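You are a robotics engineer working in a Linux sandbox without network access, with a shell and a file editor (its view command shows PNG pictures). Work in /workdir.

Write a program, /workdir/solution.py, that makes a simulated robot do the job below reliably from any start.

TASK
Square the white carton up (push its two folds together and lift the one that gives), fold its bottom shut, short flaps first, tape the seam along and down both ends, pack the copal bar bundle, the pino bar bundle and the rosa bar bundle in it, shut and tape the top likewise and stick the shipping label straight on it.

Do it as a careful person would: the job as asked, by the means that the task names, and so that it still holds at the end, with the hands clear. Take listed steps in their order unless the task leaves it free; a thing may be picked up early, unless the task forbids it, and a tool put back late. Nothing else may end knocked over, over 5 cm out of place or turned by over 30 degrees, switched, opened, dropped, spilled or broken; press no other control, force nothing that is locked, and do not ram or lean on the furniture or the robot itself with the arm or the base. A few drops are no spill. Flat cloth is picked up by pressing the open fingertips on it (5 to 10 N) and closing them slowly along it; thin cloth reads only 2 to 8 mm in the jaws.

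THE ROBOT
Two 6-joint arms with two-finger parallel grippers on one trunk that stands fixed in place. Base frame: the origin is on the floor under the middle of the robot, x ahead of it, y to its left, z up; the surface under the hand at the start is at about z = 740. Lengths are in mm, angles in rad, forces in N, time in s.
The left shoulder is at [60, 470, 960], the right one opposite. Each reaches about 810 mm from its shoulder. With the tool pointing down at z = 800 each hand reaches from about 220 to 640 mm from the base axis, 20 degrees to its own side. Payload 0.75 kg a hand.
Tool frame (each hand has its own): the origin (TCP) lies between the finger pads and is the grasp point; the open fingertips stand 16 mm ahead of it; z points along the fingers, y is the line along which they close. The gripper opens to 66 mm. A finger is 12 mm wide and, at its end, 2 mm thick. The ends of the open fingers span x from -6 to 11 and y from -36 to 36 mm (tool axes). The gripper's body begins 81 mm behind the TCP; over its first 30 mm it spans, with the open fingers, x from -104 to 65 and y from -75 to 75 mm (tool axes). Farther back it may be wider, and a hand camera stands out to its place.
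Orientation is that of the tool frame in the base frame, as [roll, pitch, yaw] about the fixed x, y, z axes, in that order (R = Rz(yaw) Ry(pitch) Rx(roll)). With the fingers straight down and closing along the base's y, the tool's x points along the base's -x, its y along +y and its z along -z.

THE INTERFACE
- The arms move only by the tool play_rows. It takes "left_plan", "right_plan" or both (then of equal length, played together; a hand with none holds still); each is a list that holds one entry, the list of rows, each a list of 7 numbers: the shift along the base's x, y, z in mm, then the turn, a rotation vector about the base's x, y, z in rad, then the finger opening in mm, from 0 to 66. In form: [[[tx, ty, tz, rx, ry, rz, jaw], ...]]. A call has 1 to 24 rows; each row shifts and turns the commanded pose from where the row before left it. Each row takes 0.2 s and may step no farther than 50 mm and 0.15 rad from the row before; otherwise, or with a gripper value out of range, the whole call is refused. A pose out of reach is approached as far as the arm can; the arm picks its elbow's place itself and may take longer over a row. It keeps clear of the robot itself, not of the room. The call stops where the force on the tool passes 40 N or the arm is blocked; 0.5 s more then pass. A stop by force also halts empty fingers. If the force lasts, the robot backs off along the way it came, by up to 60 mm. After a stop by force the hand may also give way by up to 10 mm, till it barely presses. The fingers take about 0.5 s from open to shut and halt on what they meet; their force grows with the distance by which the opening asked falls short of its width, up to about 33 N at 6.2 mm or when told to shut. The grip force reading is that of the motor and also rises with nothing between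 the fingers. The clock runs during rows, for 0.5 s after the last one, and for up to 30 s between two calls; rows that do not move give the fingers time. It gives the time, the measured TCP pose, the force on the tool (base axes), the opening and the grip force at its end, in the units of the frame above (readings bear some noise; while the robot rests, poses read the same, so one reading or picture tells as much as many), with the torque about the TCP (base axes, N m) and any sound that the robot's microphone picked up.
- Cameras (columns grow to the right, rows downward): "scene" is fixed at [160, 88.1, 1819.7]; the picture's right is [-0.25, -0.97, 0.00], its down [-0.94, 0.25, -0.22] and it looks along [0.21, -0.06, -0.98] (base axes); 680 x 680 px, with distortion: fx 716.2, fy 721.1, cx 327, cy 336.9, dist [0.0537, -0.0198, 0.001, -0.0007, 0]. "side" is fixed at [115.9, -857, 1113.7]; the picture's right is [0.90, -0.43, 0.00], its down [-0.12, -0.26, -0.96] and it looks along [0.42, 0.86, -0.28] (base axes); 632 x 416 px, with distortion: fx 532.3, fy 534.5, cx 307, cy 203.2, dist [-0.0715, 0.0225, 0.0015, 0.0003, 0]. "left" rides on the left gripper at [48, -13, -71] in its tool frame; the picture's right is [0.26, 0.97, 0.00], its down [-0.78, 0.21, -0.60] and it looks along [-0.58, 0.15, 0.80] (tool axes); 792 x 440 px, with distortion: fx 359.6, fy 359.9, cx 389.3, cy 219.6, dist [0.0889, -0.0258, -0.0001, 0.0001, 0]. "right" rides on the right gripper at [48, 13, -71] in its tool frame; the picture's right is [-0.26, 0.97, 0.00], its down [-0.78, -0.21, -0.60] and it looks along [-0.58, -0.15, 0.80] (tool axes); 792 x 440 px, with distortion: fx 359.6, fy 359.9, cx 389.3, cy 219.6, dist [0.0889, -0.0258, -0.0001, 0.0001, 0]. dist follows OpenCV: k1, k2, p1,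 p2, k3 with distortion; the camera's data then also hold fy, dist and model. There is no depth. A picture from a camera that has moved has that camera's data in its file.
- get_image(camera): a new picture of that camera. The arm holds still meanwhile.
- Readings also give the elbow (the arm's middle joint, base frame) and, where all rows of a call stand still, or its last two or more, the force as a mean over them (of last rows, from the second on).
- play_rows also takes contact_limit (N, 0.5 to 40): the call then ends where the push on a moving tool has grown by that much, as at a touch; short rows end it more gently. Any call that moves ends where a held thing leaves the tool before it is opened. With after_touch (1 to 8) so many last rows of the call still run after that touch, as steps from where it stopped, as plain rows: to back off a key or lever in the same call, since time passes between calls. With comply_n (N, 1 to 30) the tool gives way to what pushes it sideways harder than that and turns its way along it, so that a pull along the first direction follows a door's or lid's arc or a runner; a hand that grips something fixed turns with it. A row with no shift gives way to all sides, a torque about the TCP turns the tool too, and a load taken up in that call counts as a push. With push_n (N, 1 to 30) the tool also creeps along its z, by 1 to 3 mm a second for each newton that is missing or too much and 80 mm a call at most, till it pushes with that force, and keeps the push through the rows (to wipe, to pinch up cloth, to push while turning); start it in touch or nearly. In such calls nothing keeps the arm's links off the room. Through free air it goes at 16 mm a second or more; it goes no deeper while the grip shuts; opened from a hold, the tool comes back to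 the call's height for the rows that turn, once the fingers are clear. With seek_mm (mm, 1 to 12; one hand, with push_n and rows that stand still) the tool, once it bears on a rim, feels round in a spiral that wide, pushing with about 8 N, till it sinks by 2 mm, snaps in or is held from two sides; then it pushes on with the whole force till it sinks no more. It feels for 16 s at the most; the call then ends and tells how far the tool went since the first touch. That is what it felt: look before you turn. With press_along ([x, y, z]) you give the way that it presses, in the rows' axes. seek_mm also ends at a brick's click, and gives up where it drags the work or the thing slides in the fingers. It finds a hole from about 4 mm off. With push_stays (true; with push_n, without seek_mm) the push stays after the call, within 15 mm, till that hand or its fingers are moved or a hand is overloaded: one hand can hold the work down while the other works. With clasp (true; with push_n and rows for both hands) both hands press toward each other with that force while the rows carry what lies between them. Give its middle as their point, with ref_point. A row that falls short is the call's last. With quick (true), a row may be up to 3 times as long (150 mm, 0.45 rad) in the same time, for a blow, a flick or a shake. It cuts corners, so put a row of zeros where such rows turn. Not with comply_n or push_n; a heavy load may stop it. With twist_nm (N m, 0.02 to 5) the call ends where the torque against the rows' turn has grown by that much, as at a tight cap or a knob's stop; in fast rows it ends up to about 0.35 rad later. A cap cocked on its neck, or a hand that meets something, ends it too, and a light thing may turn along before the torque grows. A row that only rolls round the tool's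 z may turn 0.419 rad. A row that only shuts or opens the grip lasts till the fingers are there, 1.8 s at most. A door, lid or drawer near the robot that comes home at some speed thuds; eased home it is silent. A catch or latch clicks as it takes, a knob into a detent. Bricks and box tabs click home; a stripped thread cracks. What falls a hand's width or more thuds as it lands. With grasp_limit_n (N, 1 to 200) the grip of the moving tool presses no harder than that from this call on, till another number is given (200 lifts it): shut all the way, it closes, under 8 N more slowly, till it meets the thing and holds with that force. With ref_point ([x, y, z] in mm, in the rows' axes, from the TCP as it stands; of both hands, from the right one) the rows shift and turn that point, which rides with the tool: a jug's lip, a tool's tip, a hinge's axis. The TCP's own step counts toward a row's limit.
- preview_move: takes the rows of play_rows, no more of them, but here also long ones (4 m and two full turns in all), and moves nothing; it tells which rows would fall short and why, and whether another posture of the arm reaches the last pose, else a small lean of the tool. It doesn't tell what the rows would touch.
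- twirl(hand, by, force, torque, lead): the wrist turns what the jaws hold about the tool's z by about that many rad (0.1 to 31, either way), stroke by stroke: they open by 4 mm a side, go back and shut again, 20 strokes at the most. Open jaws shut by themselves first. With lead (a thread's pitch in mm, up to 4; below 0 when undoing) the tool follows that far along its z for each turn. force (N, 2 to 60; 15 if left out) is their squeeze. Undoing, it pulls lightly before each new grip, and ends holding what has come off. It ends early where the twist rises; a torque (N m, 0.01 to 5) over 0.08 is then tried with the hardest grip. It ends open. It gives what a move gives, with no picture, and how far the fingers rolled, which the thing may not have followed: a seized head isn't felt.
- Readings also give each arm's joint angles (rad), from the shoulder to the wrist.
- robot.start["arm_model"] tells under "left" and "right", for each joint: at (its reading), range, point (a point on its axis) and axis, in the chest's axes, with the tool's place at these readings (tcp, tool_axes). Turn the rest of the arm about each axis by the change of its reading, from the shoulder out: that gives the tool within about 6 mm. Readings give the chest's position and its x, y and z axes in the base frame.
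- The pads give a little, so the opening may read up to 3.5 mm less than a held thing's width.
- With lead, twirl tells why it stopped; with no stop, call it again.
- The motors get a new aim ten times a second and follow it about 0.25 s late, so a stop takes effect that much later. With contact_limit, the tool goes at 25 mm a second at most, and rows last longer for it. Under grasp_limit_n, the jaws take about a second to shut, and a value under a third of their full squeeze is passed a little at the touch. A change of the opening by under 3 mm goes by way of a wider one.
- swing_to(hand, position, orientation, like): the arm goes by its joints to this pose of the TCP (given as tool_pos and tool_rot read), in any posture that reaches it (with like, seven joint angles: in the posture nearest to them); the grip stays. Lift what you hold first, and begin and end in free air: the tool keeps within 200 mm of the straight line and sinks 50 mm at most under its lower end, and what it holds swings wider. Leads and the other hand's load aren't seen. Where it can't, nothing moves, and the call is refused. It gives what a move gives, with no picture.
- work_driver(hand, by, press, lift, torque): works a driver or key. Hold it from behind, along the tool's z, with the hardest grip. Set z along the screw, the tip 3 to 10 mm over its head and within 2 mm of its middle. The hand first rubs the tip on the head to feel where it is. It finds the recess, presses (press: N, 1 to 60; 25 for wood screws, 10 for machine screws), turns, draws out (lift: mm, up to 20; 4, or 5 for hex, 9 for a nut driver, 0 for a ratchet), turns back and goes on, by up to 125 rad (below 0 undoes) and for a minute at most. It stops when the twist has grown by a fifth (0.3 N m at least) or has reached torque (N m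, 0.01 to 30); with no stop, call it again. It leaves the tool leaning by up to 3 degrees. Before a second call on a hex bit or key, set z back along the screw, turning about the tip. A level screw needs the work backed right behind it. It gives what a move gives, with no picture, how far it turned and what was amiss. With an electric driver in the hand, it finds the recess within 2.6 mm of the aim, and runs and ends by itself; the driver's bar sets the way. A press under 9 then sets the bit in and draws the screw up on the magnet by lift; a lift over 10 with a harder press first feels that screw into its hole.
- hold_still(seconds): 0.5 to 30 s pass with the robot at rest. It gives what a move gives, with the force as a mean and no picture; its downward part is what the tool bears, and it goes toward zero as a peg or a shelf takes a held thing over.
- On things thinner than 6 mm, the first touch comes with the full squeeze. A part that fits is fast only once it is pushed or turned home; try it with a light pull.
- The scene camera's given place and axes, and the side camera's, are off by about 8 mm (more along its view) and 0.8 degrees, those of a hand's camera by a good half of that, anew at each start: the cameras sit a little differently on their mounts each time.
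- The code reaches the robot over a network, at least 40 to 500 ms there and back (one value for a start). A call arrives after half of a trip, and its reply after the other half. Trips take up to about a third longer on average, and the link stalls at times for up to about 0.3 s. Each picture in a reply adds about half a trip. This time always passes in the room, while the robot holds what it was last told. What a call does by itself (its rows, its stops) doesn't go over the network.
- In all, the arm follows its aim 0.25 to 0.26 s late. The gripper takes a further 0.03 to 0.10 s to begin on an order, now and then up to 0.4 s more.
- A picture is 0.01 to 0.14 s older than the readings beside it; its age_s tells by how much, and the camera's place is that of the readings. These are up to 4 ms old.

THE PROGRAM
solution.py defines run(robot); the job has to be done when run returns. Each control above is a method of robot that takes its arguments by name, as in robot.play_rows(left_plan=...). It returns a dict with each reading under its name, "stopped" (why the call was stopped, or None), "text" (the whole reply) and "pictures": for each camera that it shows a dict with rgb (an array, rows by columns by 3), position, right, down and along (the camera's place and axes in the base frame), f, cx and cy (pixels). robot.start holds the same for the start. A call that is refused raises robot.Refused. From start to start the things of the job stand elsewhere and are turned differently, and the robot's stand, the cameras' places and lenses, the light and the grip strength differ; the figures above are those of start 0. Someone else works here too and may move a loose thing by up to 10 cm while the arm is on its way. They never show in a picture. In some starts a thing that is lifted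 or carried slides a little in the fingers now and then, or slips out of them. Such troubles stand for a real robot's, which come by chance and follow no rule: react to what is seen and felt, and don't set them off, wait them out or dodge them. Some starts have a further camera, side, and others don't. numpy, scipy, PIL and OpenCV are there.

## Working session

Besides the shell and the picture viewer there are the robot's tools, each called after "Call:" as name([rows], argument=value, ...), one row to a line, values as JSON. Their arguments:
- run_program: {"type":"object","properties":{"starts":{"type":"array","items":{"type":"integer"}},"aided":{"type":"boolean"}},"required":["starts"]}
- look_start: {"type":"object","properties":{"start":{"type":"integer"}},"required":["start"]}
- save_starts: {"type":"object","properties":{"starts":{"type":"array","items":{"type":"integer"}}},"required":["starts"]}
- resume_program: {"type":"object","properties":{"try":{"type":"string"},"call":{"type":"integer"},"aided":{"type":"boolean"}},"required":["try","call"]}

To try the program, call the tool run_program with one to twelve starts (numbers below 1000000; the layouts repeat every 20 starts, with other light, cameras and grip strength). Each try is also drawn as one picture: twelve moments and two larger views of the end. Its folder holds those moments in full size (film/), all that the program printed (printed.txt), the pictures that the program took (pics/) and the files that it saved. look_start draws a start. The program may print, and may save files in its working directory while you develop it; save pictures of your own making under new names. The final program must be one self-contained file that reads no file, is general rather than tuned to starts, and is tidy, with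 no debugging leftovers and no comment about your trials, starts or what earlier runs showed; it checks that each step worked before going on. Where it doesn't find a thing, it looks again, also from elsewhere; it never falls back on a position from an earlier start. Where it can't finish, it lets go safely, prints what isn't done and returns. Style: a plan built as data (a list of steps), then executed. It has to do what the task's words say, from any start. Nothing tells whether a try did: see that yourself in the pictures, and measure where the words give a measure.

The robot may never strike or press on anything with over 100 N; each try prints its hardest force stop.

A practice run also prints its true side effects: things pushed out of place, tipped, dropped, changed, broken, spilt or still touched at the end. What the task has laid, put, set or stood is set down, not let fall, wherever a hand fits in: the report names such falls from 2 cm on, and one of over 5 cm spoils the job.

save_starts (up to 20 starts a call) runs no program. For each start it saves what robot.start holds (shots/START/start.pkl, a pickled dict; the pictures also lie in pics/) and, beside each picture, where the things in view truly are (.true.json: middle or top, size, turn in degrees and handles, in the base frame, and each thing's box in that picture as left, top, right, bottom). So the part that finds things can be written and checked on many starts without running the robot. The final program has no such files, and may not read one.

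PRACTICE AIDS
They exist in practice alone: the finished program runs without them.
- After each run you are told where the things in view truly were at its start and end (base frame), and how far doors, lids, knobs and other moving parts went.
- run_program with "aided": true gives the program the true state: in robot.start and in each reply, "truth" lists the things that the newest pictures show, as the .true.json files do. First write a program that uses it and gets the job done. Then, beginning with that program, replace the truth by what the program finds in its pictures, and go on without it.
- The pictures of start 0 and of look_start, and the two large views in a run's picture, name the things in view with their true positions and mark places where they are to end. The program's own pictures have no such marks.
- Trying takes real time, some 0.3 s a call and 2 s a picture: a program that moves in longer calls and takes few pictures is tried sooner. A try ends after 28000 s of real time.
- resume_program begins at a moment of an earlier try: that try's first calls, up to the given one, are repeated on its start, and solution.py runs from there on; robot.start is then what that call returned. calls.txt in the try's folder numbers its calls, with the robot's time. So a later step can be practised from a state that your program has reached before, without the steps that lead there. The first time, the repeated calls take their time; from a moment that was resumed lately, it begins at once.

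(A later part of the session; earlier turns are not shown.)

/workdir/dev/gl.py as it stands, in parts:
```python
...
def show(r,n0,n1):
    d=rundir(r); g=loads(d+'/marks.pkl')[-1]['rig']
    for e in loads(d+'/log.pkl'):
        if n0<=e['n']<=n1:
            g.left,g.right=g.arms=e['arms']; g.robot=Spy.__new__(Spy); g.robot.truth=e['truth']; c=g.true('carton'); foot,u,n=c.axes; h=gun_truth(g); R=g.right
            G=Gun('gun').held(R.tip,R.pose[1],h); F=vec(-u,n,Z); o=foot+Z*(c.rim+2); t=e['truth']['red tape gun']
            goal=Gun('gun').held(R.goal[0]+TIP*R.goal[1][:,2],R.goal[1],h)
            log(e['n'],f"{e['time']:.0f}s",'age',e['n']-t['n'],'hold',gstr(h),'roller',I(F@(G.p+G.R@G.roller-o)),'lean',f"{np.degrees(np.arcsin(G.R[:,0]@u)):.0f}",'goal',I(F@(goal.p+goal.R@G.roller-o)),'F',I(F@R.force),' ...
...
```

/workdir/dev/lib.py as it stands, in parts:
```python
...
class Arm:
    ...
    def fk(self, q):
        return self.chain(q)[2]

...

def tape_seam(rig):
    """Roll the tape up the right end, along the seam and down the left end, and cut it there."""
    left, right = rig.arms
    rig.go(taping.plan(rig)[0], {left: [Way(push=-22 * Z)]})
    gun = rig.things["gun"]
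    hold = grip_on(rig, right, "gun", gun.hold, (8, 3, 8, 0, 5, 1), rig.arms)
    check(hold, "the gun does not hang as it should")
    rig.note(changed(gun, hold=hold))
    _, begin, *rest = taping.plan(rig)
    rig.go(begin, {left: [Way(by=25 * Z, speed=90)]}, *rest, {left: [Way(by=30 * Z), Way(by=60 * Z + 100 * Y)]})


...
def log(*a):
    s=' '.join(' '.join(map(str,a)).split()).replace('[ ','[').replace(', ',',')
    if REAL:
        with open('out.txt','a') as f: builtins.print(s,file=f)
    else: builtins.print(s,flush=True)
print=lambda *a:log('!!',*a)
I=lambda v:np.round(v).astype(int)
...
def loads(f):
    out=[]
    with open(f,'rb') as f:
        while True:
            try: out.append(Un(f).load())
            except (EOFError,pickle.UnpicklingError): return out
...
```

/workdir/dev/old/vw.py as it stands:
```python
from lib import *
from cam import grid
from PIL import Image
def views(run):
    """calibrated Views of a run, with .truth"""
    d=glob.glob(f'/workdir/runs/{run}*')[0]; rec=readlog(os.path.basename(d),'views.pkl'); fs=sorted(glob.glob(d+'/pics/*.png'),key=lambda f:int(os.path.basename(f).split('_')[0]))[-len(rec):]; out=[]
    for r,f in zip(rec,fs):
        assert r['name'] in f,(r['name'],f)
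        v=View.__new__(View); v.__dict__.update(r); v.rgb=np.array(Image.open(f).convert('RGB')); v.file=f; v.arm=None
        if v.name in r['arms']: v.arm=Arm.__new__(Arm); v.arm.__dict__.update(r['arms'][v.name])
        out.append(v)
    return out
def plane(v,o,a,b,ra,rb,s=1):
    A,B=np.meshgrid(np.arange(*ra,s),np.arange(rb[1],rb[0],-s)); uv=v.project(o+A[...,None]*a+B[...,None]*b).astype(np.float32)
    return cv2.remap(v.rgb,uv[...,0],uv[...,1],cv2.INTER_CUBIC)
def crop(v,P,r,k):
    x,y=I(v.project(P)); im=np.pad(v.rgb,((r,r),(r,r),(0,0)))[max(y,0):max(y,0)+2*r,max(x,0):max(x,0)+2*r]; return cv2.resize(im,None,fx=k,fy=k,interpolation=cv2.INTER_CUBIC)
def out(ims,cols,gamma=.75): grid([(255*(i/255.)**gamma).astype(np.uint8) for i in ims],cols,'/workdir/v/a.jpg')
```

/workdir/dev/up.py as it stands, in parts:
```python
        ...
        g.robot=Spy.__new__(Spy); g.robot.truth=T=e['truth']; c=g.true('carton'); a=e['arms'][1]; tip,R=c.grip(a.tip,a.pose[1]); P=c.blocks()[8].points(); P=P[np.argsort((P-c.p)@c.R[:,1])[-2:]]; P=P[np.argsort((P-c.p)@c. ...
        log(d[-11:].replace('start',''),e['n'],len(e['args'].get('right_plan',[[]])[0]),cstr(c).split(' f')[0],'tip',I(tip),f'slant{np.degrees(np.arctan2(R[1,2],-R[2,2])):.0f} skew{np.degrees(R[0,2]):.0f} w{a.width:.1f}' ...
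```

```bash
cd /workdir/dev && cat src/30_rig* src/35_room* src/50_start*
```

```text
# ---------------------------------------------------------------- the robot

NO_PUSH = np.zeros(3)
CALL_ROWS = 24


class Way:
    """A waypoint of one hand: the TCP at p, or the fingertips at tip, or a shift by.

    Turn and jaw stay as they are if left out; the push ends unless it is given again.
    The hand goes there in a straight line, or with hop by any route through free air.
    leaves is a thing that the hand acts on, as it is meant to be by then.
    """

    def __init__(self, p=None, R=None, jaw=None, tip=None, by=None, push=NO_PUSH,
                 rows=1, speed=150, hop=False, leaves=None):
        self.p, self.R, self.jaw, self.tip, self.by, self.push = p, R, jaw, tip, by, push
        self.rows, self.speed, self.hop, self.leaves = rows, speed, hop, leaves

    def after(self, p, R, jaw, push=NO_PUSH):
        R = R if self.R is None else self.R
        if self.p is not None:
            p = self.p
        if self.tip is not None:
            p = self.tip - TIP * R[:, 2]
        if self.by is not None:
            p = p + self.by
        return p, R, jaw if self.jaw is None else self.jaw, push if self.push is None else self.push


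def stay(rows=1, jaw=None, leaves=None):
    return Way(jaw=jaw, push=None, rows=rows, speed=np.inf, leaves=leaves)


class Rig:
    """The robot, moved and read in true coordinates, and what it knows of the bench."""

    def __init__(self, robot):
        self.robot = robot
        self.left, self.right = self.arms = Arm("left", 1), Arm("right", -1)
        self.fixed_cameras = [c for c in ("scene", "side") if c in robot.start["pictures"]]
        self.camera_errors, self.whites = {}, {}
        self.origin = np.zeros(3)   # where the origin of the robot's readings lies
        self.album = []             # the views taken for the calibration
        self.things = {}
        self.bare = None            # which cells of BENCH_GRID were bare bench at first
        self.take(robot.start)
        self.rest_here()

    @property
    def carton(self):
        return self.things["carton"]

    @property
    def bench_front(self):
        return BENCH_GRID[np.argmax(self.bare.sum(1) > 60), 0, 0]

    def is_bare(self, points):
        cells = np.rint((points - BENCH_GRID[0, 0]) / CELL).astype(int)[:, :2]
        return self.bare[tuple(np.clip(cells, 0, vec(self.bare.shape) - 1).astype(int).T)].mean() > 0.95

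    def other(self, arm):
        return self.right if arm is self.left else self.left

    def note(self, thing):
        self.things[thing.name] = thing
        return thing

    def supposing(self, thing):
        return changed(self, things={**self.things, thing.name: thing})

    def blocks(self, *but):
        """All that stands on the bench, but for the named things."""
        return [block for name, thing in self.things.items() if name not in but for block in thing.blocks()]

    def shift_origin(self, shift):
        self.origin = self.origin + shift
        for arm in self.arms:
            arm.shoulder = arm.shoulder + shift
            arm.aim, arm.goal = ((p + shift, R) for p, R in (arm.aim, arm.goal))

    def take(self, reply):
        for arm in self.arms:
            R = Rotation.from_euler("xyz", reply[arm.name + "_tool_rot"]).as_matrix()
            arm.read = arm.ik(self.origin + reply[arm.name + "_tool_pos"], R)
            arm.width = reply[arm.name + "_gripper_width"]
            arm.force = vec(reply[arm.name + "_wrist_force"])

    def rest_here(self):
        self.unsure = {arm.name for arm in self.arms}
        for arm in self.arms:
            arm.aim, arm.goal, arm.push = arm.fk(arm.read), arm.pose, NO_PUSH

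    def call(self, control, **arguments):
        try:
            reply = getattr(self.robot, control)(**arguments)
        except self.robot.Refused as refusal:
            self.rest_here()
            raise Trouble(f"a move was refused ({refusal})") from refusal
        self.take(reply)
        if reply.get("stopped") or any("out of reach" in key for key in reply):
            self.rest_here()
            raise Trouble(f"a move was cut short ({reply['stopped'] or 'out of reach'})")

    def look(self, camera):
        picture = self.robot.get_image(camera=camera)["pictures"][camera]
        view = View(camera, picture, self.arms, self.origin).correct(self.camera_errors.get(camera, np.zeros(6)))
        return view.develop(self.whites[camera]) if self.whites else view

    def glance(self, *arms):
        """New pictures from the fixed cameras and from these hands."""
        self.call("hold_still", seconds=0.5)
        return [self.look(camera) for camera in (*self.fixed_cameras, *(arm.name for arm in arms))]

    def swing(self, arm, p, R):
        """Go to a pose by an absolute command, which also makes the aim known."""
        arm.aim = arm.aim_for(p, R, NO_PUSH)
        self.call("swing_to", hand=arm.name, position=(arm.aim[0] - self.origin).tolist(),
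                  orientation=Rotation.from_matrix(arm.aim[1]).as_euler("xyz").tolist(),
                  like=np.insert(arm.ik(*arm.aim), 2, 0).tolist())
        self.unsure.discard(arm.name)

    def play(self, paths, **options):
        """Follow {arm: [(p, R, jaw, push), ...]}, one entry a row."""
        for arm, path in paths.items():
            if min(arm.slack(*station[:2]) for station in path) < min(-4, arm.slack(*arm.goal) - 1):
                raise Trouble(f"the {arm.name} hand cannot reach there")
        rows = []
        for stations in zip(*paths.values()):
            steps = []
            for arm, (p, R, jaw, push) in zip(paths, stations):
                old, arm.aim, arm.jaw = arm.aim, arm.aim_for(p, R, push), jaw
                steps.append(np.r_[arm.aim[0] - old[0], rotvec(arm.aim[1] @ old[1].T), jaw])
            steps = vec(steps)
            parts = int(max(norm(steps[:, :3]).max() / 49, norm(steps[:, 3:6]).max() / 0.148)) + 1
            steps[:, :6] /= parts
            rows += [steps] * parts
        for first in range(0, len(rows), CALL_ROWS):
            plans = {arm.name + "_plan": [vec(rows[first:first + CALL_ROWS])[:, k].tolist()]
                     for k, arm in enumerate(paths)}
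            self.call("play_rows", **plans, **options)

    def follow(self, legs, **options):
        """Move through [{arm: Way}, ...] in straight lines."""
        paths = {arm: [(*arm.goal, arm.jaw, arm.push)] for arm in legs[0]}
        for leg in legs:
            ends = [(paths[arm][-1], way.after(*paths[arm][-1])) for arm, way in leg.items()]
            count = max(max(way.rows, int(np.ceil(stride(a, b) / (0.2 * way.speed) - 1e-6)))
                        for way, (a, b) in zip(leg.values(), ends))
            for path, (a, b) in zip(paths.values(), ends):
                path += [(a[0] + t * (b[0] - a[0]), spin(t * rotvec(b[1] @ a[1].T)) @ a[1],
                          b[2], a[3] + t * (b[3] - a[3])) for t in fractions(count)]
        self.play({arm: path[1:] for arm, path in paths.items()}, **options)

    def travel(self, leg):
        """Move to {arm: Way} through free air, by the plainest route that keeps clear."""
        routes, cargo = {}, {}
        for arm, way in leg.items():
            p, R, jaw, _ = way.after(*arm.goal, arm.jaw)
            routes[arm] = detours(arm, p, R, jaw, 250 if way.leaves else 500)
            if way.leaves:
                cargo[arm] = (way.leaves.points(30) - p) @ R
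        blocks = self.blocks(*(way.leaves.name for way in leg.values() if way.leaves))

        def timed(waiting, *picks):
            moves = {arm: routes[arm][pick] for arm, pick in zip(routes, picks)}
            if waiting:
                moves[waiting] = [stay()] * len(moves[self.other(waiting)]) + moves[waiting]
            return moves

        def margin(option, _):
            moves = timed(*option)
            return passage({arm: [stay()] + moves.get(arm, []) for arm in self.arms}, blocks, cargo)

        orders = (None, *leg) if len(leg) > 1 else (None,)
        options = mixes(orders, *(range(len(route)) for route in routes.values()))
        self.go(timed(*choose("move the hands", margin, options)))
        for arm in leg:
            if arm.name in self.unsure or norm(arm.pose[0] - arm.goal[0]) > 9:
                self.swing(arm, *arm.goal)

    def go(self, *phases, **options):
        """Move through phases of the form {arm: [Way, ...]}, the hands in step."""
        for phase in phases:
            legs = [dict(zip(phase, ways)) for ways in itertools.zip_longest(*phase.values(), fillvalue=stay())]
            for hops, some in itertools.groupby(legs, lambda leg: any(way.hop for way in leg.values())):
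                some = list(some)
                if hops:
                    for leg in some:
                        self.travel({arm: way for arm, way in leg.items() if way.hop})
                else:
                    self.follow(some, **options)
                self.things.update({way.leaves.name: way.leaves for leg in some for way in leg.values() if way.leaves})

    def park(self, *arms):
        arms = [arm for arm in arms if norm(arm.goal[0] - parked(arm)[0]) > 20]
        self.go({arm: [Way(*parked(arm), hop=True)] for arm in arms})

    def trim(self, arm, height):
        """Bring the fingertips as near to a height as the joints' friction lets them come."""
        for _ in range(4):
            if abs(height - arm.tip[2]) > 0.7:
                self.go({arm: [Way(by=0.7 * (height - arm.tip[2]) * Z)]})

    def feel_down(self):
        """Lower the hands bit by bit till they rest on the bench; give their tips' heights over it."""
        free = {arm: arm.force[2] for arm in self.arms}
        for _ in range(7):
            self.go({arm: [Way(by=-1.5 * Z)] for arm in free})
            free = {arm: min(force, arm.force[2]) for arm, force in free.items() if arm.force[2] < force + 4.5}
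        return {arm: np.clip(arm.tip[2] - TABLE, -4, 3) for arm in self.arms}


# ---------------------------------------------------------------- room to move

DOWN = frame(-Z, -X)
STAND = Block((-115, 0, 733), (300, 700, 100))
FINGER_BALLS = vec((2, 0, 9, 6), (3, 4, -8, 8), (4, 8, -28, 11), (11, 11, -50, 13), (0, 12, -72, 14),
                   (-7, 4, -8, 8), (-16, 8, -28, 10), (-26, 11, -50, 13))
HAND_BALLS = vec(*((0, y, -96, 15) for y in (-60, -35, 35, 60)),
                 *((x, y, -96, 15) for x in (-20, 20) for y in (-25, 0, 25)),
                 (48, 13, -83, 17), (48, -13, -83, 17), (-52, 0, -118, 22), (-84, 0, -108, 24),
                 (0, 0, -130, 32), (0, 0, -165, 28), (0, 0, -200, 32))
FOREARM_BALLS = 7
AMPLE = 10   # mm of room beyond which no better variant is sought


def parked(arm):
    return vec(320, 500 * arm.side, 1060), DOWN


def poses(arm, route, count=0):
    """Positions, rotations and jaws along a list of ways, kept up for at least count entries."""
    states = [(*arm.goal, arm.jaw, NO_PUSH)]
    for way in route + [stay()] * (count - len(route)):
        states.append(way.after(*states[-1]))
    return [vec(column) for column in zip(*states[1:])][:3]


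def balls(arm, p, R, jaw, cargo=None):
    """Spheres (x, y, z, radius) for the forearm, hand, fingers and cargo in each of the poses."""
    finger = FINGER_BALLS + np.outer(jaw, [0, 0.5, 0, 0])[:, None]
    parts = [np.tile(HAND_BALLS, (len(p), 1, 1)), finger, finger * [1, -1, 1, 1]]
    if cargo is not None:
        parts.append(np.tile(np.insert(cargo, 3, 5, axis=1), (len(p), 1, 1)))
    hand = np.concatenate(parts, 1)
    hand[..., :3] = p[:, None] + hand[..., :3] @ R.transpose(0, 2, 1)
    q = arm.ik(p, R)
    elbow = arm.shoulder + about_z(-arm.side * q[:, 0]) @ about_y(q[:, 1]) @ UPPER_ARM
    fore = np.linspace(elbow, p - HAND * R[..., 2], FOREARM_BALLS, endpoint=False, axis=1)
    return np.concatenate([np.insert(fore, 3, 30, axis=2), hand], 1)


def whole_arm(arm, read, jaw):
    """Spheres that cover all of an arm at those readings, with no gaps between them."""
    joints, _, (p, R) = arm.chain(read + arm.offsets)
    body = balls(arm, p[None], R[None], [jaw])[0]
    fingers = [np.linspace([*(p + R @ (2, side * (jaw / 2 + 1), 11)), 6.5],
                           [*(p + R @ (0, side * (jaw / 2 + 20), -70)), 24], 16) for side in (1, -1)]
    limbs = [np.linspace([*a, 45], [*b, 45], 9) for a, b in zip((joints[0] - 130 * Z, *joints[1:3]), joints[1:4])]
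    return np.concatenate([body[FOREARM_BALLS:FOREARM_BALLS + len(HAND_BALLS)], *fingers, *limbs])


def clearance(thing, blocks):
    """The gap between a thing and the nearest of the blocks, if that is less than 60 mm."""
    points = thing.points()
    size = norm(points - thing.p).max() + 60
    return min([60] + [block.distance(points).min() for block in blocks if block.distance(thing.p) < size])


def margins(ways, blocks=(), touched=(), cargo=None):
    """Yield the margins, in mm, by which {arm: [Way, ...]} stay in reach and clear of things.

    Fingers and cargo, but no other part, may meet the bench and the blocks that are touched.
    """
    count, bodies = max(map(len, ways.values())), []
    for arm, route in ways.items():
        p, R, jaw = poses(arm, route, count)
        yield arm.slack(p, R)
        q = arm.ik(p, R)
        leaps = np.abs(np.diff(q, axis=0, prepend=q[:1]))
        leaps[[i for i, way in enumerate(route) if way.hop]] = 0
        yield 60 * (1.6 - leaps)
        bodies.append(balls(arm, p, R, jaw, (cargo or {}).get(arm)))
    for body in bodies:
        bare = body[:, :FOREARM_BALLS + len(HAND_BALLS)]
        yield 4 * (bare[..., 2] - bare[..., 3] - TABLE)   # heights are known best
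        for some, part in ((STAND, *blocks), body), (touched, bare):
            for block in some:
                yield block.distance(part[..., :3]) - part[..., 3]
    for a, b in itertools.combinations(bodies, 2):
        yield norm(a[:, :, None, :3] - b[:, None, :, :3]) - a[:, :, None, 3] - b[:, None, :, 3] - 6


def passage(ways, blocks, cargo):
    """The least margin of a move, where a tight place at its very start or end is no fault."""
    steps = np.max([norm(np.diff(poses(arm, route, max(map(len, ways.values())))[0], axis=0))
                    for arm, route in ways.items()], 0)
    gone = np.r_[0, np.cumsum(steps + 5)]
    near_start, near_end = np.clip(1.5 - gone / 60, 0, 1), np.clip(1.5 - (gone[-1] - gone) / 60, 0, 1)
    least = np.inf
    for margin in margins(ways, blocks, cargo=cargo):
        m = margin.reshape(len(gone), -1).min(1)
        excuse = np.maximum(np.maximum(near_start, m == m[0]) * max(12 - m[0], 0),
                            np.maximum(near_end, m == m[-1]) * max(12 - m[-1], 0))
        least = min(least, (m + excuse).min())
    return least


def within_reach(arm, p, R):
    """The pose, or one near it that the arm can take."""
    stretch = p - HAND * R[:, 2] - arm.shoulder
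    q = arm.ik(p - unit(stretch) * max(norm(stretch) - REACH + 14, 0), R) - arm.offsets
    return arm.fk(np.clip(q, JOINT_MIN + 0.045, JOINT_MAX - 0.045) + arm.offsets)


def detours(arm, p, R, jaw, speed):
    """Routes of a free hand to a pose, turning its joints evenly, the plainest first."""
    def lifted(p, R, up, back=0):
        return within_reach(arm, p + Z * up + unit((parked(arm)[0] - p) * [1, 1, 0] + 1e-3) * back, R)

    def through(*vias):
        route, stops = [], (arm.goal, *vias, (p, R))
        for a, b in zip(stops, stops[1:]):
            qa, qb = arm.ik(*a), arm.ik(*b)
            count = int(norm((qb - qa) * [1.3, 1.3, 1, 0.8, 1, 0.8]) / 0.13) + 1
            for t in fractions(count):
                here = arm.fk(qa + t * (qb - qa))
                sag = a[0][2] + t * (b[0][2] - a[0][2]) - here[0][2]
                route.append(Way(*(lifted(*here, sag) if sag > 2 else here), jaw, speed=speed))
        return route

    here = arm.goal
    return [through(), through(lifted(*here, 70), lifted(p, R, 50)),
            through(lifted(*here, 160), lifted(p, R, 130)),
            through(lifted(*here, 50), lifted(*here, 110, 130), lifted(p, R, 110, 130), lifted(p, R, 50)),
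            through(lifted(*here, 90), lifted(*here, 150, 90), parked(arm), lifted(p, R, 150, 90), lifted(p, R, 70))]


def best(margin, options, enough=-np.inf):
    """The first of the options with ample room, or else the one with the most, and that room.

    margin(option, enough) may cut its work short once it knows that it gives less than enough.
    """
    found, most = None, -np.inf
    for option in options:
        room = margin(option, max(most, enough))
        if room > most:
            found, most = option, room
        if most >= AMPLE:
            break
    return found, most


def least(rooms, enough):
    found = np.inf
    for room in rooms:
        found = min(found, np.min(room))
        if found <= enough:
            break
    return found


def choose(what, margin, options):
    option, room = best(margin, options)
    if room < -3:
        raise Trouble(f"there is no room to {what}")
    return option


def mixes(*choices):
    """All combinations of the choices, those of early entries first."""
    picks = sorted(itertools.product(*(range(len(c)) for c in choices)), key=sum)
    return [tuple(c[i] for c, i in zip(choices, pick)) for pick in picks]


class Motion:
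    """One thing to do with the hands, in variants.

    Put before a function that yields its phases, whose last arguments are picked from the choices.
    """

    def __init__(self, purpose, *choices, touches=()):
        self.purpose, self.options, self.touches = purpose, mixes(*choices), touches

    def __call__(self, phases):
        self.phases = phases
        return self

    def rooms(self, rig, *arguments):
        ways = {}
        for phase in self.phases(rig, *arguments):
            done = max(map(len, ways.values()), default=0)
            for arm, route in phase.items():
                before = ways.get(arm, route[:1] * done)
                ways[arm] = before + [stay()] * (done - len(before)) + route
        states = dict.fromkeys(way.leaves for route in ways.values() for way in route if way.leaves)
        moved = {thing.name for thing in states}
        blocks = rig.blocks(*moved, *self.touches)
        yield from margins(ways, blocks, [b for name in self.touches for b in rig.things[name].firm_blocks()])
        for name in moved:
            excuse = max(AMPLE - clearance(rig.things[name], blocks + [STAND]), 0)
            yield from (clearance(thing, blocks + [STAND]) + excuse for thing in states if thing.name == name)

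    def margin(self, rig, *arguments):
        return lambda option, enough: least(self.rooms(rig, *arguments, *option), enough)

    def room(self, rig, *arguments, enough=-np.inf):
        return best(self.margin(rig, *arguments), self.options, enough)[1]

    def variant(self, rig, *arguments):
        return choose(self.purpose, self.margin(rig, *arguments), self.options)

    def plan(self, rig, *arguments):
        return list(self.phases(rig, *arguments, *self.variant(rig, *arguments)))


# ---------------------------------------------------------------- steps: getting ready

BUNDLES = "copal", "pino", "rosa"
BENCH_MIDDLE = vec(560, -110, 780)
LOOKOUTS = ((460, 160, 1080, 30), (260, 320, 1000, -10), (260, 140, 1100, -170),
            (340, 240, 1020, -100), (450, 300, 950, -120), (280, 480, 960, -40))


def check(good, complaint):
    if not good:
        raise Trouble(complaint)


def approach(rig, name, motion, *arguments, free=None):
    """Go to where a motion begins and look at the named thing again; give the motion's other phases."""
    for _ in range(4):
        before, variant = rig.things[name], motion.variant(rig, *arguments)
        first = next(motion.phases(rig, *arguments, *variant))
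        rig.go(first)
        locate(rig, name, rig.glance(*first), free)
        if norm(rig.things[name].points(1000) - before.points(1000)).max() < 18:
            first, *rest = motion.phases(rig, *arguments, *variant)
            rig.go({arm: [changed(route[-1], hop=False)] for arm, route in first.items()})
            return rest
    raise Trouble(f"the {name} does not stay in its place")


def calibrate(rig):
    """Look at the bench from several postures and find the errors of joints and cameras."""
    rig.album = []
    for arm in rig.arms:
        rig.swing(arm, vec(380, 200 * arm.side - 40, 1060), DOWN)
    for x, y, z, roll in LOOKOUTS:
        places = {arm: vec(x, y * arm.side - 40, z) for arm in rig.arms}
        rig.travel({arm: Way(p, gaze(arm, p, BENCH_MIDDLE, roll), 66) for arm, p in places.items()})
        rig.call("hold_still", seconds=0.5)
        rig.album += [rig.look(arm.name) for arm in rig.arms]
    rig.park(*rig.arms)
    rig.album += rig.glance()
    goals = [arm.ik(*arm.goal) - arm.offsets for arm in rig.arms]
    rig.camera_errors, miss = fit_errors(rig.album, rig.arms)
    for arm, q in zip(rig.arms, goals):
        arm.goal = arm.fk(q + arm.offsets)
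    check(miss < 0.002, "the pictures do not agree")


def survey(rig):
    """Find the things on the bench, and the bench's height and extent."""
    views = rig.album + [rig.look(arm.name) for arm in rig.arms]
    rig.whites = {name: white_of([v for v in views if v.name == name]) for name in rig.camera_errors}
    views = [view.develop(rig.whites[view.name]) for view in views]
    rig.things, heights = {}, []
    for thing in Gun("gun"), Feeder("feeder"), Carton("carton"), Leaflet("leaflet"), *map(Bundle, BUNDLES):
        others, doubted = rig.blocks(), 0 if thing.name in BUNDLES else 3   # the bundles have one outline
        found = recognise(sightings(thing, views, others), views, others, doubted)
        for y in -150, 150, -400:
            if not found:
                views += overview(rig, vec(480, y, TABLE))
                found = recognise(sightings(thing, views, others), views, others, doubted)
        check(found or thing.name == "leaflet", f"the {thing.name} is not to be seen")
        if found:
            heights.append(fit(rig.note(found), views, others, (3, 3, 6), reaches=(8, 4)).p[2] - thing.p[2])
    shift = -Z * np.median(heights)
    rig.shift_origin(shift)
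    for view in views:
        view.p = view.p + shift
    for name, thing in rig.things.items():
        thing = changed(thing, p=thing.foot + Z * thing.height)
        rig.note(fit(thing, views, rig.blocks(name), (3, 3, 0, 0, 0, 1), reaches=(6, 4)))
    rig.things["gun"].home = rig.things["gun"].place
    rig.bare = evidence(views, BENCH_GRID, "bench", rig.blocks()) > 0
```

```bash
cd /workdir/dev && cat harness.py mk.py && cat src/55_bundles*
```

```text
# ================================================================ DEV HARNESS
import os, pickle, time, builtins, glob, traceback, io
np.set_printoptions(suppress=True,precision=1,linewidth=220)
T0=time.time(); REAL=os.getcwd().startswith('/workdir/runs'); cv2.setNumThreads(1)
def log(*a):
    s=' '.join(' '.join(map(str,a)).split()).replace('[ ','[').replace(', ',',')
    if REAL:
        with open('out.txt','a') as f: builtins.print(s,file=f)
    else: builtins.print(s,flush=True)
print=lambda *a:log('!!',*a)
I=lambda v:np.round(v).astype(int)
class Pk(pickle.Pickler):
    def persistent_id(s,o):
        if isinstance(o,type) and o.__module__==Rig.__module__ and globals().get(o.__name__) is o: return o.__name__
class Un(pickle.Unpickler):
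    def persistent_load(s,k): return globals()[k]
def dump(o,f,mode='ab'):
    if REAL or mode=='wb':
        with open(f,mode) as f: Pk(f).dump(o)
def loads(f):
    out=[]
    with open(f,'rb') as f:
        while True:
            try: out.append(Un(f).load())
            except (EOFError,pickle.UnpicklingError): return out
View.__getstate__=lambda s:{k:v for k,v in vars(s).items() if k not in('rgb','image','paints','arm_depth')}
class Spy:
    def __init__(s,robot): s.r=robot; s.start=robot.start; s.Refused=robot.Refused; s.n=0; s.pics=0; s.truth={}; s.time=0; s.note(s.start)
    def note(s,r):
        s.time=r.get('time',s.time)
        for t in r.get('truth',[]): s.truth[t['name'].replace('white carton ','')]=dict(t,n=s.n)
    def __getattr__(s,k):
        def f(**a):
            r=getattr(s.r,k)(**a); s.n+=1; s.note(r); s.reply=r; return r
        return f
NAMES=dict(gun='red tape gun',feeder='label feeder',leaflet='leaflet',label='shipping label',**{n:n+' bar bundle' for n in BUNDLES})
def true_carton(T,fresh=0):
    n=max(t['n'] for k,t in T.items() if 'wall' in k or 'flap' in k); F={k:t for k,t in T.items() if t['n']>=n-fresh}; c=Carton('carton')
    c.opened=max((T[k] for k in('left wall','right wall') if k in T),key=lambda t:t['n'])['now']
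    c.flaps=vec([[T.get(f'{s} {e} flap',{}).get('now',0) for s in('front','right','back','left')] for e in('bottom','top')])
    names=['white carton','right wall','back wall','left wall']+[f'{s} {e} flap' for e in('bottom','top') for s in('front','right','back','left')]
    m,p=map(vec,zip(*[(b.p,F[k]['centre']) for k,b in zip(names,c.parts) if k in F])); c.R=Rotation.align_vectors(p-p.mean(0),m-m.mean(0))[0].as_matrix(); c.p=p.mean(0)-c.R@m.mean(0); return c
def true_thing(T,name,shift=None):
    if 'white carton' not in T: return None
    if name=='carton': th=true_carton(T)
    else:
        t=T.get(NAMES[name])
        if not t: return None
        th=dict(gun=Gun,feeder=Feeder,leaflet=Leaflet,label=Label).get(name,Bundle)(name)
        th=th.placed(*(t['handles'][0] if name=='gun' else t['centre'])[:2],t['yaw']+90*(name!='gun')); th.tilt=t['tilt']
        if name in BUNDLES or name=='label': th.p[2]=t['centre'][2]-12.5*(name!='label')
    if shift: th=changed(th,p=shift[1]@th.p+shift[0],R=shift[1]@th.R)
    return th
def cstr(c): return f"{I(c.place)} k{np.degrees(np.arcsin(np.clip(c.R[2,1],-1,1))):.0f} z{c.p[2]-740:.0f} o{c.opened:.0f} f{I(c.folds)}" if c.opened>8 else str(I(c.place))
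def error_of(a,t):
    e=np.r_[(a.foot-t.foot)[:2],a.p[2]-t.p[2],wrap(a.yaw-t.yaw,180)]
    return np.r_[e,a.opened-t.opened,a.folds-t.folds] if a.name=='carton' and t.opened>8 else e
def gun_truth(g):
    t=g.robot.truth.get('red tape gun')
    if not t or not g.shift: return
    R=g.right; Q=R.pose[1]; h,c=[(g.shift[1]@vec(x)+g.shift[0]-R.tip)@Q for x in(t['handles'][0],t['centre'])]
    d=c-h; G=leaning(X,np.degrees(np.arctan2(d[2],d[0])),Z); G=level(9.63-yaw_of(G@d))@G; return vec(94.3,16,2)-G@c,G
gstr=lambda h:f'{I(h[0])}/{np.degrees(np.arcsin(h[1][0,2])):.1f}/{np.degrees(np.arcsin(h[1][0,1])):.1f}' if h else '-'
class DevRig(Rig):
    shift=None
    def __getstate__(s): return {k:v for k,v in vars(s).items() if k not in('robot','album')}
    def true(s,name): return true_thing(s.robot.truth,name,s.shift)
    def call(s,control,**a):
        n=s.robot.n
        try: Rig.call(s,control,**a)
        finally:
            if s.robot.n>n and REAL:
                r=s.robot.reply; h=str(r.get('heard') or '')
                if h: log('  heard',f'#{s.robot.n}',{k:h.count(k) for k in('rip','snap','thud','click','crack') if k in h} or h)
                if r['stopped']: s.say(control)
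                dump(dict(n=s.robot.n,time=r['time'],control=control,args=a,truth=s.robot.truth,arms=s.arms,heard=h,text=r['text'] if r['stopped'] else '',torque=[r[x.name+'_ft_torque'] for x in s.arms]),'log.pkl')
    def look(s,c):
        v=Rig.look(s,c); v.n=s.robot.n; dump(dict(view=v,truth=s.robot.truth,things=s.things,shift=s.shift),'views.pkl'); return v
    def feel_down(s):
        h=Rig.feel_down(s)
        if REAL: log('  floors',{a.name[0]:round(float(v),1) for a,v in h.items()})
        return h
    def say(s,tag,*x):
        log(f"#{s.robot.n} {tag}",*[f"| {a.name[0]} {I(a.tip)} F{I(a.force)} w{a.width:.0f}" for a in s.arms],*x)
_locate,_grip_on,_attempt,_choose,_support=locate,grip_on,attempt,choose,support; SUP=[]
def support(*a,**k):
    r=_support(*a,**k); SUP.append(int(10*r)); return r
def locate(g,name,views=None,free=None):
    old=g.things[name]; SUP.clear()
    try: out=_locate(g,name,views,free)
    except Trouble:
        t=g.true(name); log(f'  LOST {name} #{g.robot.n}',SUP[:12],t and (cstr(t) if name=='carton' else (I(t.p),round(t.yaw),t.tilt)))
        if not(HELP and t): raise
        g.note(changed(old,**vars(t))); return g.glance(*g.arms)
    a,t=g.things[name],g.true(name); s=f'  see {name} #{g.robot.n} {cstr(a) if name=="carton" else I(a.place)} s{SUP[:5]} moved{I(error_of(a,old)[[0,1,3]])}'
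    if t:
        e=error_of(a,t); bad=np.abs(e[:4]).max()>6 or np.abs(e).max()>9; s+=f' err{I(e)}'+' BAD'*int(bad)
        if bad and HELP: g.note(changed(a,**vars(t)))
    log(s); return out
def grip_on(g,arm,name,grip,*a):
    SUP.clear(); r=_grip_on(g,arm,name,grip,*a); t=None
    if name=='gun': t=gun_truth(g)
    elif g.true(name): t=changed(g.things[name].held(arm.tip,arm.pose[1],grip),p=g.true(name).p).grip(arm.tip,arm.pose[1])
    s=f'  grip {name} #{g.robot.n} meant{gstr(grip)} seen{gstr(r)} true{gstr(t)} s{SUP} w{arm.width}'
    if name=='gun' and t:
        e=(Gun.roller-r[0])@r[1]@t[1].T-(Gun.roller-t[0]) if r else vec(99,0,0); s+=f' roller err{I(e)}'
        if HELP and norm(e)>8: r=t; s+=' BAD'
    log(s); return r
def why(f):
    global margins
    W=[]; old=margins
    def spy(ways,blocks=(),touched=(),cargo=None):
        names=[a.name[0]+k for a in ways for k in('.reach','.jump')]+[f'{a.name[0]}.{k}' for a in ways for k in['bench','stand']+[f'b{I(b.p)}' for b in blocks]+[f't{I(b.p)}' for b in touched]]+['arms']
        for k,m in zip(names,old(ways,blocks,touched,cargo)):
            i=np.unravel_index(m.argmin(),m.shape); x=''
            if 'reach' in k:
                a=[a for a in ways if a.name[0]==k[0]][0]; p,R,_=poses(a,ways[a],999); q=a.ik(p[i[0]],R[i[0]])-a.offsets; j=np.minimum(q-JOINT_MIN,JOINT_MAX-q); x=f'q{j.argmin()+1}={q[j.argmin()]:.1f}' if abs(300*j.min()-m.min())<.01 else ''
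            W.append((m.min(),f'{k}{[int(j) for j in i]}{x}')); yield m
    margins=spy
    try: m=f()
    finally: margins=old
    return f'm{m:.0f} '+(min(W)[1] if min(W)[0]<=m else 'thing')*int(m<10)
def variant(s,rig,*a):
    o,m=best(s.margin(rig,*a),s.options)
    if m<TALK: log('  plan',s.purpose,o,why(lambda:least(s.rooms(rig,*a,*o),-np.inf)))
    if m<-3 and REAL: raise Trouble('there is no room to '+s.purpose)
    return o
Motion.variant=variant; TALK=4; SPLIT={}
def choose(what,margin,options):
    t=time.time(); o,m=best(margin,options)
    if what=='move the hands':
        if m<TALK: log('  travel',[getattr(x,'name',x) for x in o],why(lambda:margin(o,0)),[f.name for f in traceback.extract_stack()[-5:-3]])
    else: log('  choose',what.split()[0],o if o is None else I(o),f'm{m:.0f} {time.time()-t:.0f}s')
    if m<-3 and REAL or o is None: raise Trouble('there is no room to '+what)
    return o
_bp=Station.best_place
def bp(s,*a):
    t=time.time(); o,m=_bp(s,*a); log('  choose work',o if o is None else I(o),f'm{m:.0f} {time.time()-t:.0f}s'); return o,m
Station.best_place=bp
def attempt(g,title,action,*args):
    i=next((i for i,s in enumerate(PLAN) if s.title==title),None); sp=g.robot
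    if i is not None and REAL:
        dump(dict(i=i,n=sp.n,time=sp.time,truth=sp.truth,rig=g),'marks.pkl'); t=g.true('carton')
        log(f'={i} {action.__name__} #{sp.n} {sp.time:.0f}s',cstr(t) if t and cstr(t)!=getattr(g,'said','') else ''); g.said=t and cstr(t)
    global CALL_ROWS; CALL_ROWS=SPLIT.get(i,24)
    ok=_attempt(g,title,action,*args)
    if action is survey and ok and g.true('carton'):
        a,b=map(vec,zip(*[(t.foot,g.true(k).foot) for k,t in g.things.items() if g.true(k) and norm(t.foot-g.true(k).foot)<25])); A,B=a-a.mean(0),b-b.mean(0)
        R=about_z(np.cross(B,A)[:,2].sum()/(B*B).sum()); g.shift=a.mean(0)-R@b.mean(0),R
        log('  survey',f'z{g.origin[2]:.1f} front {g.bench_front}',*[f'{k}{I(e)}' for k,t in g.things.items() if g.true(k) and np.abs(e:=error_of(t,g.true(k))).max()>2.5],'' if 'leaflet' in g.things else 'NO LEAFLET')
    return ok
def report(g):
    c=g.true('carton')
    if c:
        o,u,n=c.axes; log('END',cstr(c),'low',I(c.flaps[1-c.upper]),*[f'{k}{I((t.p-o)@frame(Z,u))}/{wrap(t.yaw-c.yaw,180):.0f}/{t.tilt}' for k in(*BUNDLES,'label') if (t:=g.true(k))])
    log(f'END #{g.robot.n} {g.robot.time:.0f}s real {time.time()-T0:.0f} cpu {time.process_time():.0f}')
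def run(robot):
    sp=Spy(robot); g=DevRig(sp); i=0
    if sp.time>2:
        ms=[m for r,n in RESUME for m in loads(f'/workdir/runs/{r}/marks.pkl') if m['n']==n]
        m=min(ms,key=lambda m:sum(norm(a.read-b.read) for a,b in zip(m['rig'].arms,g.arms))+abs(m['time']-sp.time)/100)
        g=m['rig']; g.robot=sp; sp.n=m['n']; sp.truth=m['truth'] if sp.truth else {}; i=m['i']
    try: execute(g,i)
    except Exception as e: log('EXC',repr(e),[f'{f.name}:{f.line[:70]}' for f in traceback.extract_tb(e.__traceback__)[-4:]])
    report(g)
#!/usr/bin/env python3
# mk.py [final] [help] [tries=N] [stop=I] [RUN_start:stepindex ...] [extra.py] -> solution.py and dev/lib.py
import sys,glob,py_compile,os,time,re
os.chdir('/workdir/dev'); a=sys.argv[1:]; R=[]; tail=''
src=''.join(open(f).read() for f in sorted(glob.glob('src/*.py')))
for x in a:
    if ':' in x:
        r,i=x.split(':'); r=r.replace('_','_start') if 'start' not in r else r; d=(glob.glob(f'/workdir/runs/{r}')or glob.glob(f'/workdir/runs/{r}*'))[0]; n=int(i[1:]) if i[0]=='#' else int(re.search(rf'^={i} \S+ #(\d+)',open(d+'/out.txt').read(),re.M)[1]); assert re.search(rf'^=\d+ \S+ #{n} ',open(d+'/out.txt').read(),re.M),'no such mark'; R.append((os.path.basename(d),n)); print('resume',*R[-1])
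    if x.startswith('tries='): tail+=f'TRIES={x[6:]}\n'
    if x.startswith('stop='): tail+=f'del PLAN[{x[5:]}:]\n'
    if x.startswith('split='): tail+='SPLIT[%s]=%s\n'%tuple(x[6:].split(','))
    if x.endswith('.py'): tail+=open(x).read()
lib=src+f'RESUME={R!r}; HELP={"help" in a}\n'+open('harness.py').read()
open('lib.py','w').write(lib); py_compile.compile('lib.py',doraise=True)
if a: open('../solution.py','w').write(src if 'final' in a else lib+tail)
print(time.strftime('%d %H:%M'))
# ---------------------------------------------------------------- steps: the bundles

WORK_AREA = Block((330, -250, TABLE), (190, 370, 200))   # what both hands reach, with room for them
FLOOR = 2 * CARD
SLOTS = dict(zip(BUNDLES, (-1, 1, 0)))                   # near side, far side, middle


def lowering(arm, states, grip):
    """Phases that take a bundle through the states, let go of it and go back."""
    yield {arm: [state.brought(grip, speed=100) for state in states] + [stay()]}
    yield {arm: [stay(4, jaw=38)] + [state.gripped(grip, speed=100) for state in states[-2::-1]]}


@Motion("move a bundle", (10, 20, 28), (0, 20, -20), (0, 180), (10, 30, -5), touches=("carton",))
def fetching(rig, name, states, lean, along, about, draw):
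    bundle = rig.things[name]
    bundle = changed(bundle, R=bundle.R @ level(about))
    grip = vec(along, 0, 13.5), leaning(X, lean, -X)
    raised = bundle.shifted(32 * Z - draw * bundle.R[:, 0] * bundle.R[0, 0])
    yield {rig.left: [bundle.gripped(grip, 100 * Z, jaw=48, hop=True)]}
    yield {rig.left: [bundle.gripped(grip, speed=100), stay(2), stay(4, jaw=0)]}
    yield {rig.left: [raised.brought(grip, speed=80), raised.shifted(Z * (states[0].p - raised.p)).brought(grip),
                      states[0].brought(grip, hop=True)]}
    yield from lowering(rig.left, states, grip)


def move_bundle(rig, name, states):
    arm = rig.left

    def go_holding(phase):
        rig.go(phase)
        check(20 < arm.width < 40, f"the {name} bundle is not in the hand")

    take, carry, *_ = approach(rig, name, fetching, name, states)
    go_holding(take)
    go_holding(carry)
    meant = states[0].grip(carry[arm][-1].tip, carry[arm][-1].R)
    seen = grip_on(rig, arm, name, meant, (8, 0, 3, 0, 6), [arm]) or meant
    lower, leave = lowering(arm, states, (seen[0], meant[1]))
    go_holding(lower)
    rig.go(leave)


def make_room(rig, name):
    """Lay a bundle aside if it lies where the carton is to be worked on."""
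    def states(place):
        return [bundle.placed(*place).shifted(Z * up) for up in (40, 10, 0.5)]

    def margin(place, enough):
        there = bundle.placed(*place)
        points = there.points()
        if WORK_AREA.distance(points).min() < 0 or not rig.is_bare(there.p + (points - there.p) * 1.15):
            return -np.inf
        gap = clearance(there, rig.blocks(name)) - 18
        return gap if gap <= enough else min(gap, fetching.room(rig, name, states(place), enough=enough))

    if WORK_AREA.distance(rig.things[name].points()).min() > -3:
        return
    locate(rig, name, rig.glance())
    bundle = rig.things[name]
    places = sorted(itertools.product(range(280, 660, 20), range(140, 480, 15), (0, -25, 25, -50, -90)),
                    key=lambda place: norm(place[:2] - bundle.p[:2]) + abs(place[2]) / 2)
    move_bundle(rig, name, states(choose("lay a bundle aside", margin, places)))
    rig.go({rig.left: [Way(by=70 * Z)]})
    locate(rig, name, rig.glance(rig.left))
    check(WORK_AREA.distance(rig.things[name].points()).min() > -12, f"the {name} bundle is still in the way")


def slot(rig, name):
    """The states of a bundle on its way down into the carton; at the sides it leans, for the hand's sake."""
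    carton, (foot, u, n), side = rig.carton, rig.carton.axes, SLOTS[name]
    foot = foot - sum(out * FLAP / 2 * sin(np.clip(carton.fold(out), 0, 22)) for out in (u, -u))
    bundle = changed(rig.things[name], R=turn(u, 11 * side) @ frame(Z, u))
    return [changed(bundle, p=foot + n * side * out + Z * (FLOOR + 1.3 + 3 * abs(side) + up))
            for out, up in ((18, 180), (27, 25), (30, 0))]


def pack(rig, name):
    rig.park(rig.right)
    move_bundle(rig, name, slot(rig, name))
    check(norm(rig.left.pose[0] - rig.left.goal[0]) < 10, "the hand is caught in the carton")
    del rig.things[name]
    locate(rig, "carton", rig.glance(rig.left))


@Motion("part the bundles", (10, 20, 28), touches=("carton",))
def parting(rig, lean):
    foot, u, _ = rig.carton.axes
    yield {rig.left: [Way(tip=foot + 200 * Z, R=leaning(u, lean, -u), jaw=0, hop=True), Way(tip=foot + 45 * Z),
                      Way(tip=foot + 14 * Z, speed=60), *(stay(jaw=jaw) for jaw in range(16, 53, 6)), stay(3)]}
    yield {rig.left: [stay(2, jaw=20), Way(tip=foot + 200 * Z)]}


def part_bundles(rig):
    """Push the first two bundles to the walls, so that the third can lie between them."""
    spread, leave = parting.plan(rig)
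    rig.go(spread)
    width = rig.left.width
    rig.go(leave)
    check(width > 44, "the bundles do not part")
    locate(rig, "carton", rig.glance(rig.left))
```

```bash
cd /workdir/dev && export OMP_NUM_THREADS=1 && cat gl.py && cat > tl.py <<'E'
# lag of the right hand through all taping steps of the given runs
import sys,glob,re
from lib import *
for d in sorted(sum((glob.glob(f'/workdir/runs/{r}_start*') for r in sys.argv[1:]),[])):
    try: txt=open(d+'/out.txt').read()
    except: continue
    ms=[(m[1],int(m[2])) for m in re.finditer(r'^=\d+ (\S+) #(\d+)',txt,re.M)]
    L=None
    for (a,n0),(b,n1) in zip(ms,ms[1:]+[('',9999)]):
        if a!='tape_seam': continue
        L=L or loads(d+'/log.pkl'); s=''
        for e in L:
            if n0<e['n']<=n1 and e['control']=='play_rows' and 'right_plan' in e['args']:
                r=e['arms'][1]; lag=r.fk(r.read)[0]-r.aim[0]
                s+=f" #{e['n']}:{len(e['args']['right_plan'][0])}r{I(lag)}w{r.width:.1f}".replace('[ ','[').replace('  ',' ')
        print(d[-11:],s[:330])
E
python3 tl.py 064 066
```

```text
# gl.py RUN_start n0 n1 : gun's true pose in the box frame per call
from vw import *
def show(r,n0,n1):
    d=rundir(r); g=loads(d+'/marks.pkl')[-1]['rig']
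    for e in loads(d+'/log.pkl'):
        if n0<=e['n']<=n1:
            g.left,g.right=g.arms=e['arms']; g.robot=Spy.__new__(Spy); g.robot.truth=e['truth']; c=g.true('carton'); foot,u,n=c.axes; h=gun_truth(g); R=g.right
            G=Gun('gun').held(R.tip,R.pose[1],h); F=vec(-u,n,Z); o=foot+Z*(c.rim+2); t=e['truth']['red tape gun']
            goal=Gun('gun').held(R.goal[0]+TIP*R.goal[1][:,2],R.goal[1],h)
            log(e['n'],f"{e['time']:.0f}s",'age',e['n']-t['n'],'hold',gstr(h),'roller',I(F@(G.p+G.R@G.roller-o)),'lean',f"{np.degrees(np.arcsin(G.R[:,0]@u)):.0f}",'goal',I(F@(goal.p+goal.R@G.roller-o)),'F',I(F@R.force),'push',I(F@R.push),'w',R.width,'| L',I(F@(g.left.tip-o)),I(F@g.left.force),cstr(c),e['heard'].count('rip'),'snap'*('snap' in e['heard']))
a=sys.argv[1:]
for r,n0,n1 in zip(a[::3],a[1::3],a[2::3]): show(r,int(n0),int(n1))
!! 064_start41 #233:17r[-1 -2 -14]w21.8 #240:24r[125 -125 -110]w21.8 #241:20r[4 -2 -10]w21.8 #244:24r[19 -31 93]w21.8 #245:16r[-13 3 -4]w22.0 #246:11r[-9 7 -21]w22.1 #247:9r[-2 -1 -14]w22.1
!! 064_start41 #432:8r[-3 -1 -6]w21.8 #433:3r[-6 0 -6]w21.8 #434:23r[-2 -2 2]w21.8 #435:8r[-8 -1 -12]w49.7 #440:24r[31 6 -74]w49.7 #441:14r[-1 -1 -9]w49.7 #442:15r[-1 -3 -1]w65.7
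!! 064_start41 #468:17r[0 -2 -15]w21.8 #475:24r[102 -139 -106]w21.8 #476:20r[1 -2 -8]w21.8 #479:24r[18 -37 95]w21.8 #480:16r[-10 0 -4]w21.8 #481:11r[-9 5 -19]w22.0 #482:9r[-3 4 -25]w22.0
!! 064_start42 #168:18r[5 1 -31]w21.8 #175:24r[121 -122 -117]w22.1 #176:20r[4 0 -10]w21.8 #179:24r[18 -34 95]w21.8 #180:16r[-11 3 -8]w22.1 #181:11r[-6 8 -21]w22.4 #182:9r[-2 1 -11]w22.1
!! 064_start42 #228:19r[6 0 -21]w21.8 #235:24r[120 -123 -116]w22.1 #236:20r[5 0 -11]w21.8 #239:24r[18 -36 95]w21.8 #240:16r[-10 2 -4]w21.8 #241:11r[-6 7 -21]w22.1 #242:9r[-2 0 -11]w22.1
!! 064_start43 #240:24r[-17 -151 -56]w21.7 #241:18r[-2 -4 -12]w21.7
!! 064_start44 #190:18r[6 1 -23]w21.7 #197:24r[125 -122 -100]w21.7 #198:20r[4 1 -9]w21.7 #201:24r[11 -37 90]w21.7 #202:16r[-11 4 -6]w21.7 #203:11r[-8 8 -22]w22.0 #204:9r[-1 6 -25]w22.0
!! 064_start45 #189:24r[15 -117 -69]w21.8 #190:20r[6 2 -24]w21.8 #197:24r[120 -131 -103]w21.8 #198:20r[5 0 -6]w21.8 #201:24r[6 -37 89]w21.8 #202:16r[-9 5 -7]w21.8 #203:11r[-8 10 -23]w21.8 #204:9r[0 11 -31]w21.8
!! 064_start45 #443:24r[-30 -170 -33]w21.8 #444:22r[-6 -1 -16]w21.8 #451:24r[126 -123 -111]w21.8 #452:20r[13 -14 -9]w23.8 #455:24r[25 -31 94]w23.1 #456:16r[2 -1 4]w23.4 #457:11r[2 4 1]w24.1 #458:9r[-2 8 -37]w21.4
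!! 066_start50 #177:18r[8 2 -17]w21.6 #184:24r[123 -136 -113]w22.3 #185:23r[12 -11 -16]w25.8 #188:24r[10 -39 92]w21.6 #189:16r[2 0 0]w22.5 #190:11r[-2 5 -23]w21.6 #191:9r[-1 10 -28]w21.6
!! 066_start50 #283:17r[5 0 -18]w21.6 #290:24r[138 -119 -112]w21.8 #291:23r[4 0 -6]w21.6 #294:24r[15 -33 91]w21.6 #295:16r[-6 3 -6]w21.6 #296:11r[-7 5 -16]w21.8 #297:9r[-1 7 -26]w21.8
```

```bash
cd /workdir/dev && export OMP_NUM_THREADS=1 && python3 gl.py 064_45 451 458 066_50 184 185 064_42 175 176 | cut -c1-220; ./o 064_start45 200 | grep -A8 '^=2[78] tape_seam' | head -20
```

```text
451 932s age 0 hold [45 0 -18]/47.4/-2.7 roller [-123 0 -10] lean -48 goal [-63 2 7] F [-4 0 -7] push [3 0 -6] w 21.8 | L [37 -42 4] [-4 2 12] [405 -120 -45] k90 z50 o92 f[-22 88 76 92] 0
452 937s age 0 hold [46 0 -19]/45.3/-9.5 roller [-116 -2 6] lean 2 goal [-86 -3 2] F [-11 4 5] push [3 0 -6] w 23.8 | L [37 -41 4] [-2 2 13] [405 -120 -45] k90 z50 o92 f[-22 88 76 92] 0
453 939s age 0 hold [45 1 -21]/46.3/-2.2 roller [-97 -5 9] lean -10 goal [-105 -4 7] F [-1 2 -3] push [3 0 -6] w 21.8 | L [-6 -45 38] [1 1 -2] [370 -92 -43] k90 z50 o92 f[-17 82 39 92] 0
454 942s age 0 hold [44 1 -22]/47.5/-2.0 roller [-111 -53 7] lean -9 goal [-119 -48 6] F [0 0 -3] push [3 -1 -6] w 21.4 | L [-20 -29 -9] [1 -2 11] [446 -34 -68] k90 z50 o92 f[-17 90 90 92] 0
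455 948s age 0 hold [46 3 -24]/47.2/-7.6 roller [-84 -80 32] lean 9 goal [-84 -93 -12] F [-5 6 -2] push [-1 6 -2] w 23.1 | L [-38 -7 -18] [-1 -3 6] [454 -32 -124] k90 z50 o92 f[-45 90 90 92] 0
456 952s age 0 hold [47 2 -25]/47.3/-8.9 roller [-81 -73 18] lean 11 goal [-84 -91 -8] F [-4 5 8] push [-1 6 -2] w 23.4 | L [-38 -7 -18] [0 -4 7] [454 -32 -124] k90 z50 o92 f[-67 90 90 92] 0
457 955s age 0 hold [46 0 -23]/45.4/-9.9 roller [-79 -51 5] lean 5 goal [-92 -71 -30] F [5 -2 13] push [-1 4 0] w 24.1 | L [-38 -7 -19] [-1 -1 7] [454 -32 -124] k90 z50 o92 f[-44 90 90 114] 0
458 958s age 0 hold [42 2 -25]/45.7/-2.0 roller [-78 -167 52] lean 3 goal [-79 -162 51] F [0 -1 -6] push [0 0 0] w 21.4 | L [-37 -10 -20] [0 -2 6] [455 -34 -124] k90 z50 o92 f[-47 89 81 92] 0
184 428s age 0 hold [39 -1 -15]/48.9/-4.4 roller [-123 -4 -37] lean -45 goal [-60 -4 -1] F [-5 1 -7] push [3 0 -6] w 22.3 | L [34 -10 7] [0 1 14] [347 -153 -52] k-90 z114 o88 f[90 90 90 90] 1
185 434s age 0 hold [37 -4 -16]/46.3/-12.0 roller [-122 -12 -20] lean 5 goal [-90 -10 -9] F [-11 3 -2] push [3 0 -6] w 25.8 | L [34 -10 7] [1 -1 15] [346 -153 -52] k-90 z114 o88 f[90 90 90 90] 2
175 391s age 0 hold [46 2 -13]/52.2/-3.9 roller [-122 3 -8] lean -47 goal [-59 2 6] F [-4 0 -6] push [3 0 -6] w 22.1 | L [36 1 5] [-4 2 14] [374 -157 -50] k-90 z114 o91 f[90 90 90 90] 2
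176 396s age 0 hold [47 1 -15]/52.8/-0.6 roller [-46 0 13] lean -13 goal [-51 1 11] F [-2 3 4] push [3 0 -6] w 21.8 | L [36 1 5] [-4 1 13] [374 -157 -50] k-90 z114 o91 f[90 90 90 90] 2
=27 tape_seam #442 911s [406 -120 -45] k90 z50 o92 f[-20 88 75 92]
grip gun #450 meant[48 3 -20]/48.3/0.1 seen[46 3 -20]/48.1/-0.2 true[47 2 -19]/48.1/-1.3 s[6] w21.8 roller err[0 -5 1]
=28 return_gun #459 960s [452 -30 -124] k90 z50 o92 f[-24 85 51 92]
see gun #467 [374 -561 4] s[8] moved[-3 4 -1] err[2 3 1 0]
=29 check_tape #467 979s [563 -83 -60] k90 z50 o92 f[-7 85 51 92]
see carton #475 [563 -82 -60] k89 z51 o92 f[-7 83 87 91] s[0,8] moved[155 38 -15] err[0 1 1 0 0 0 -2 36 -1] BAD
!! Could not check the tape on the top: the tape has gaps.
see carton #484 [564 -82 -60] k89 z51 o92 f[-5 84 48 90] s[8] moved[1 0 0] err[1 0 1 0 0 2 -1 -3 -2]
=23 bring #484 1013s
```

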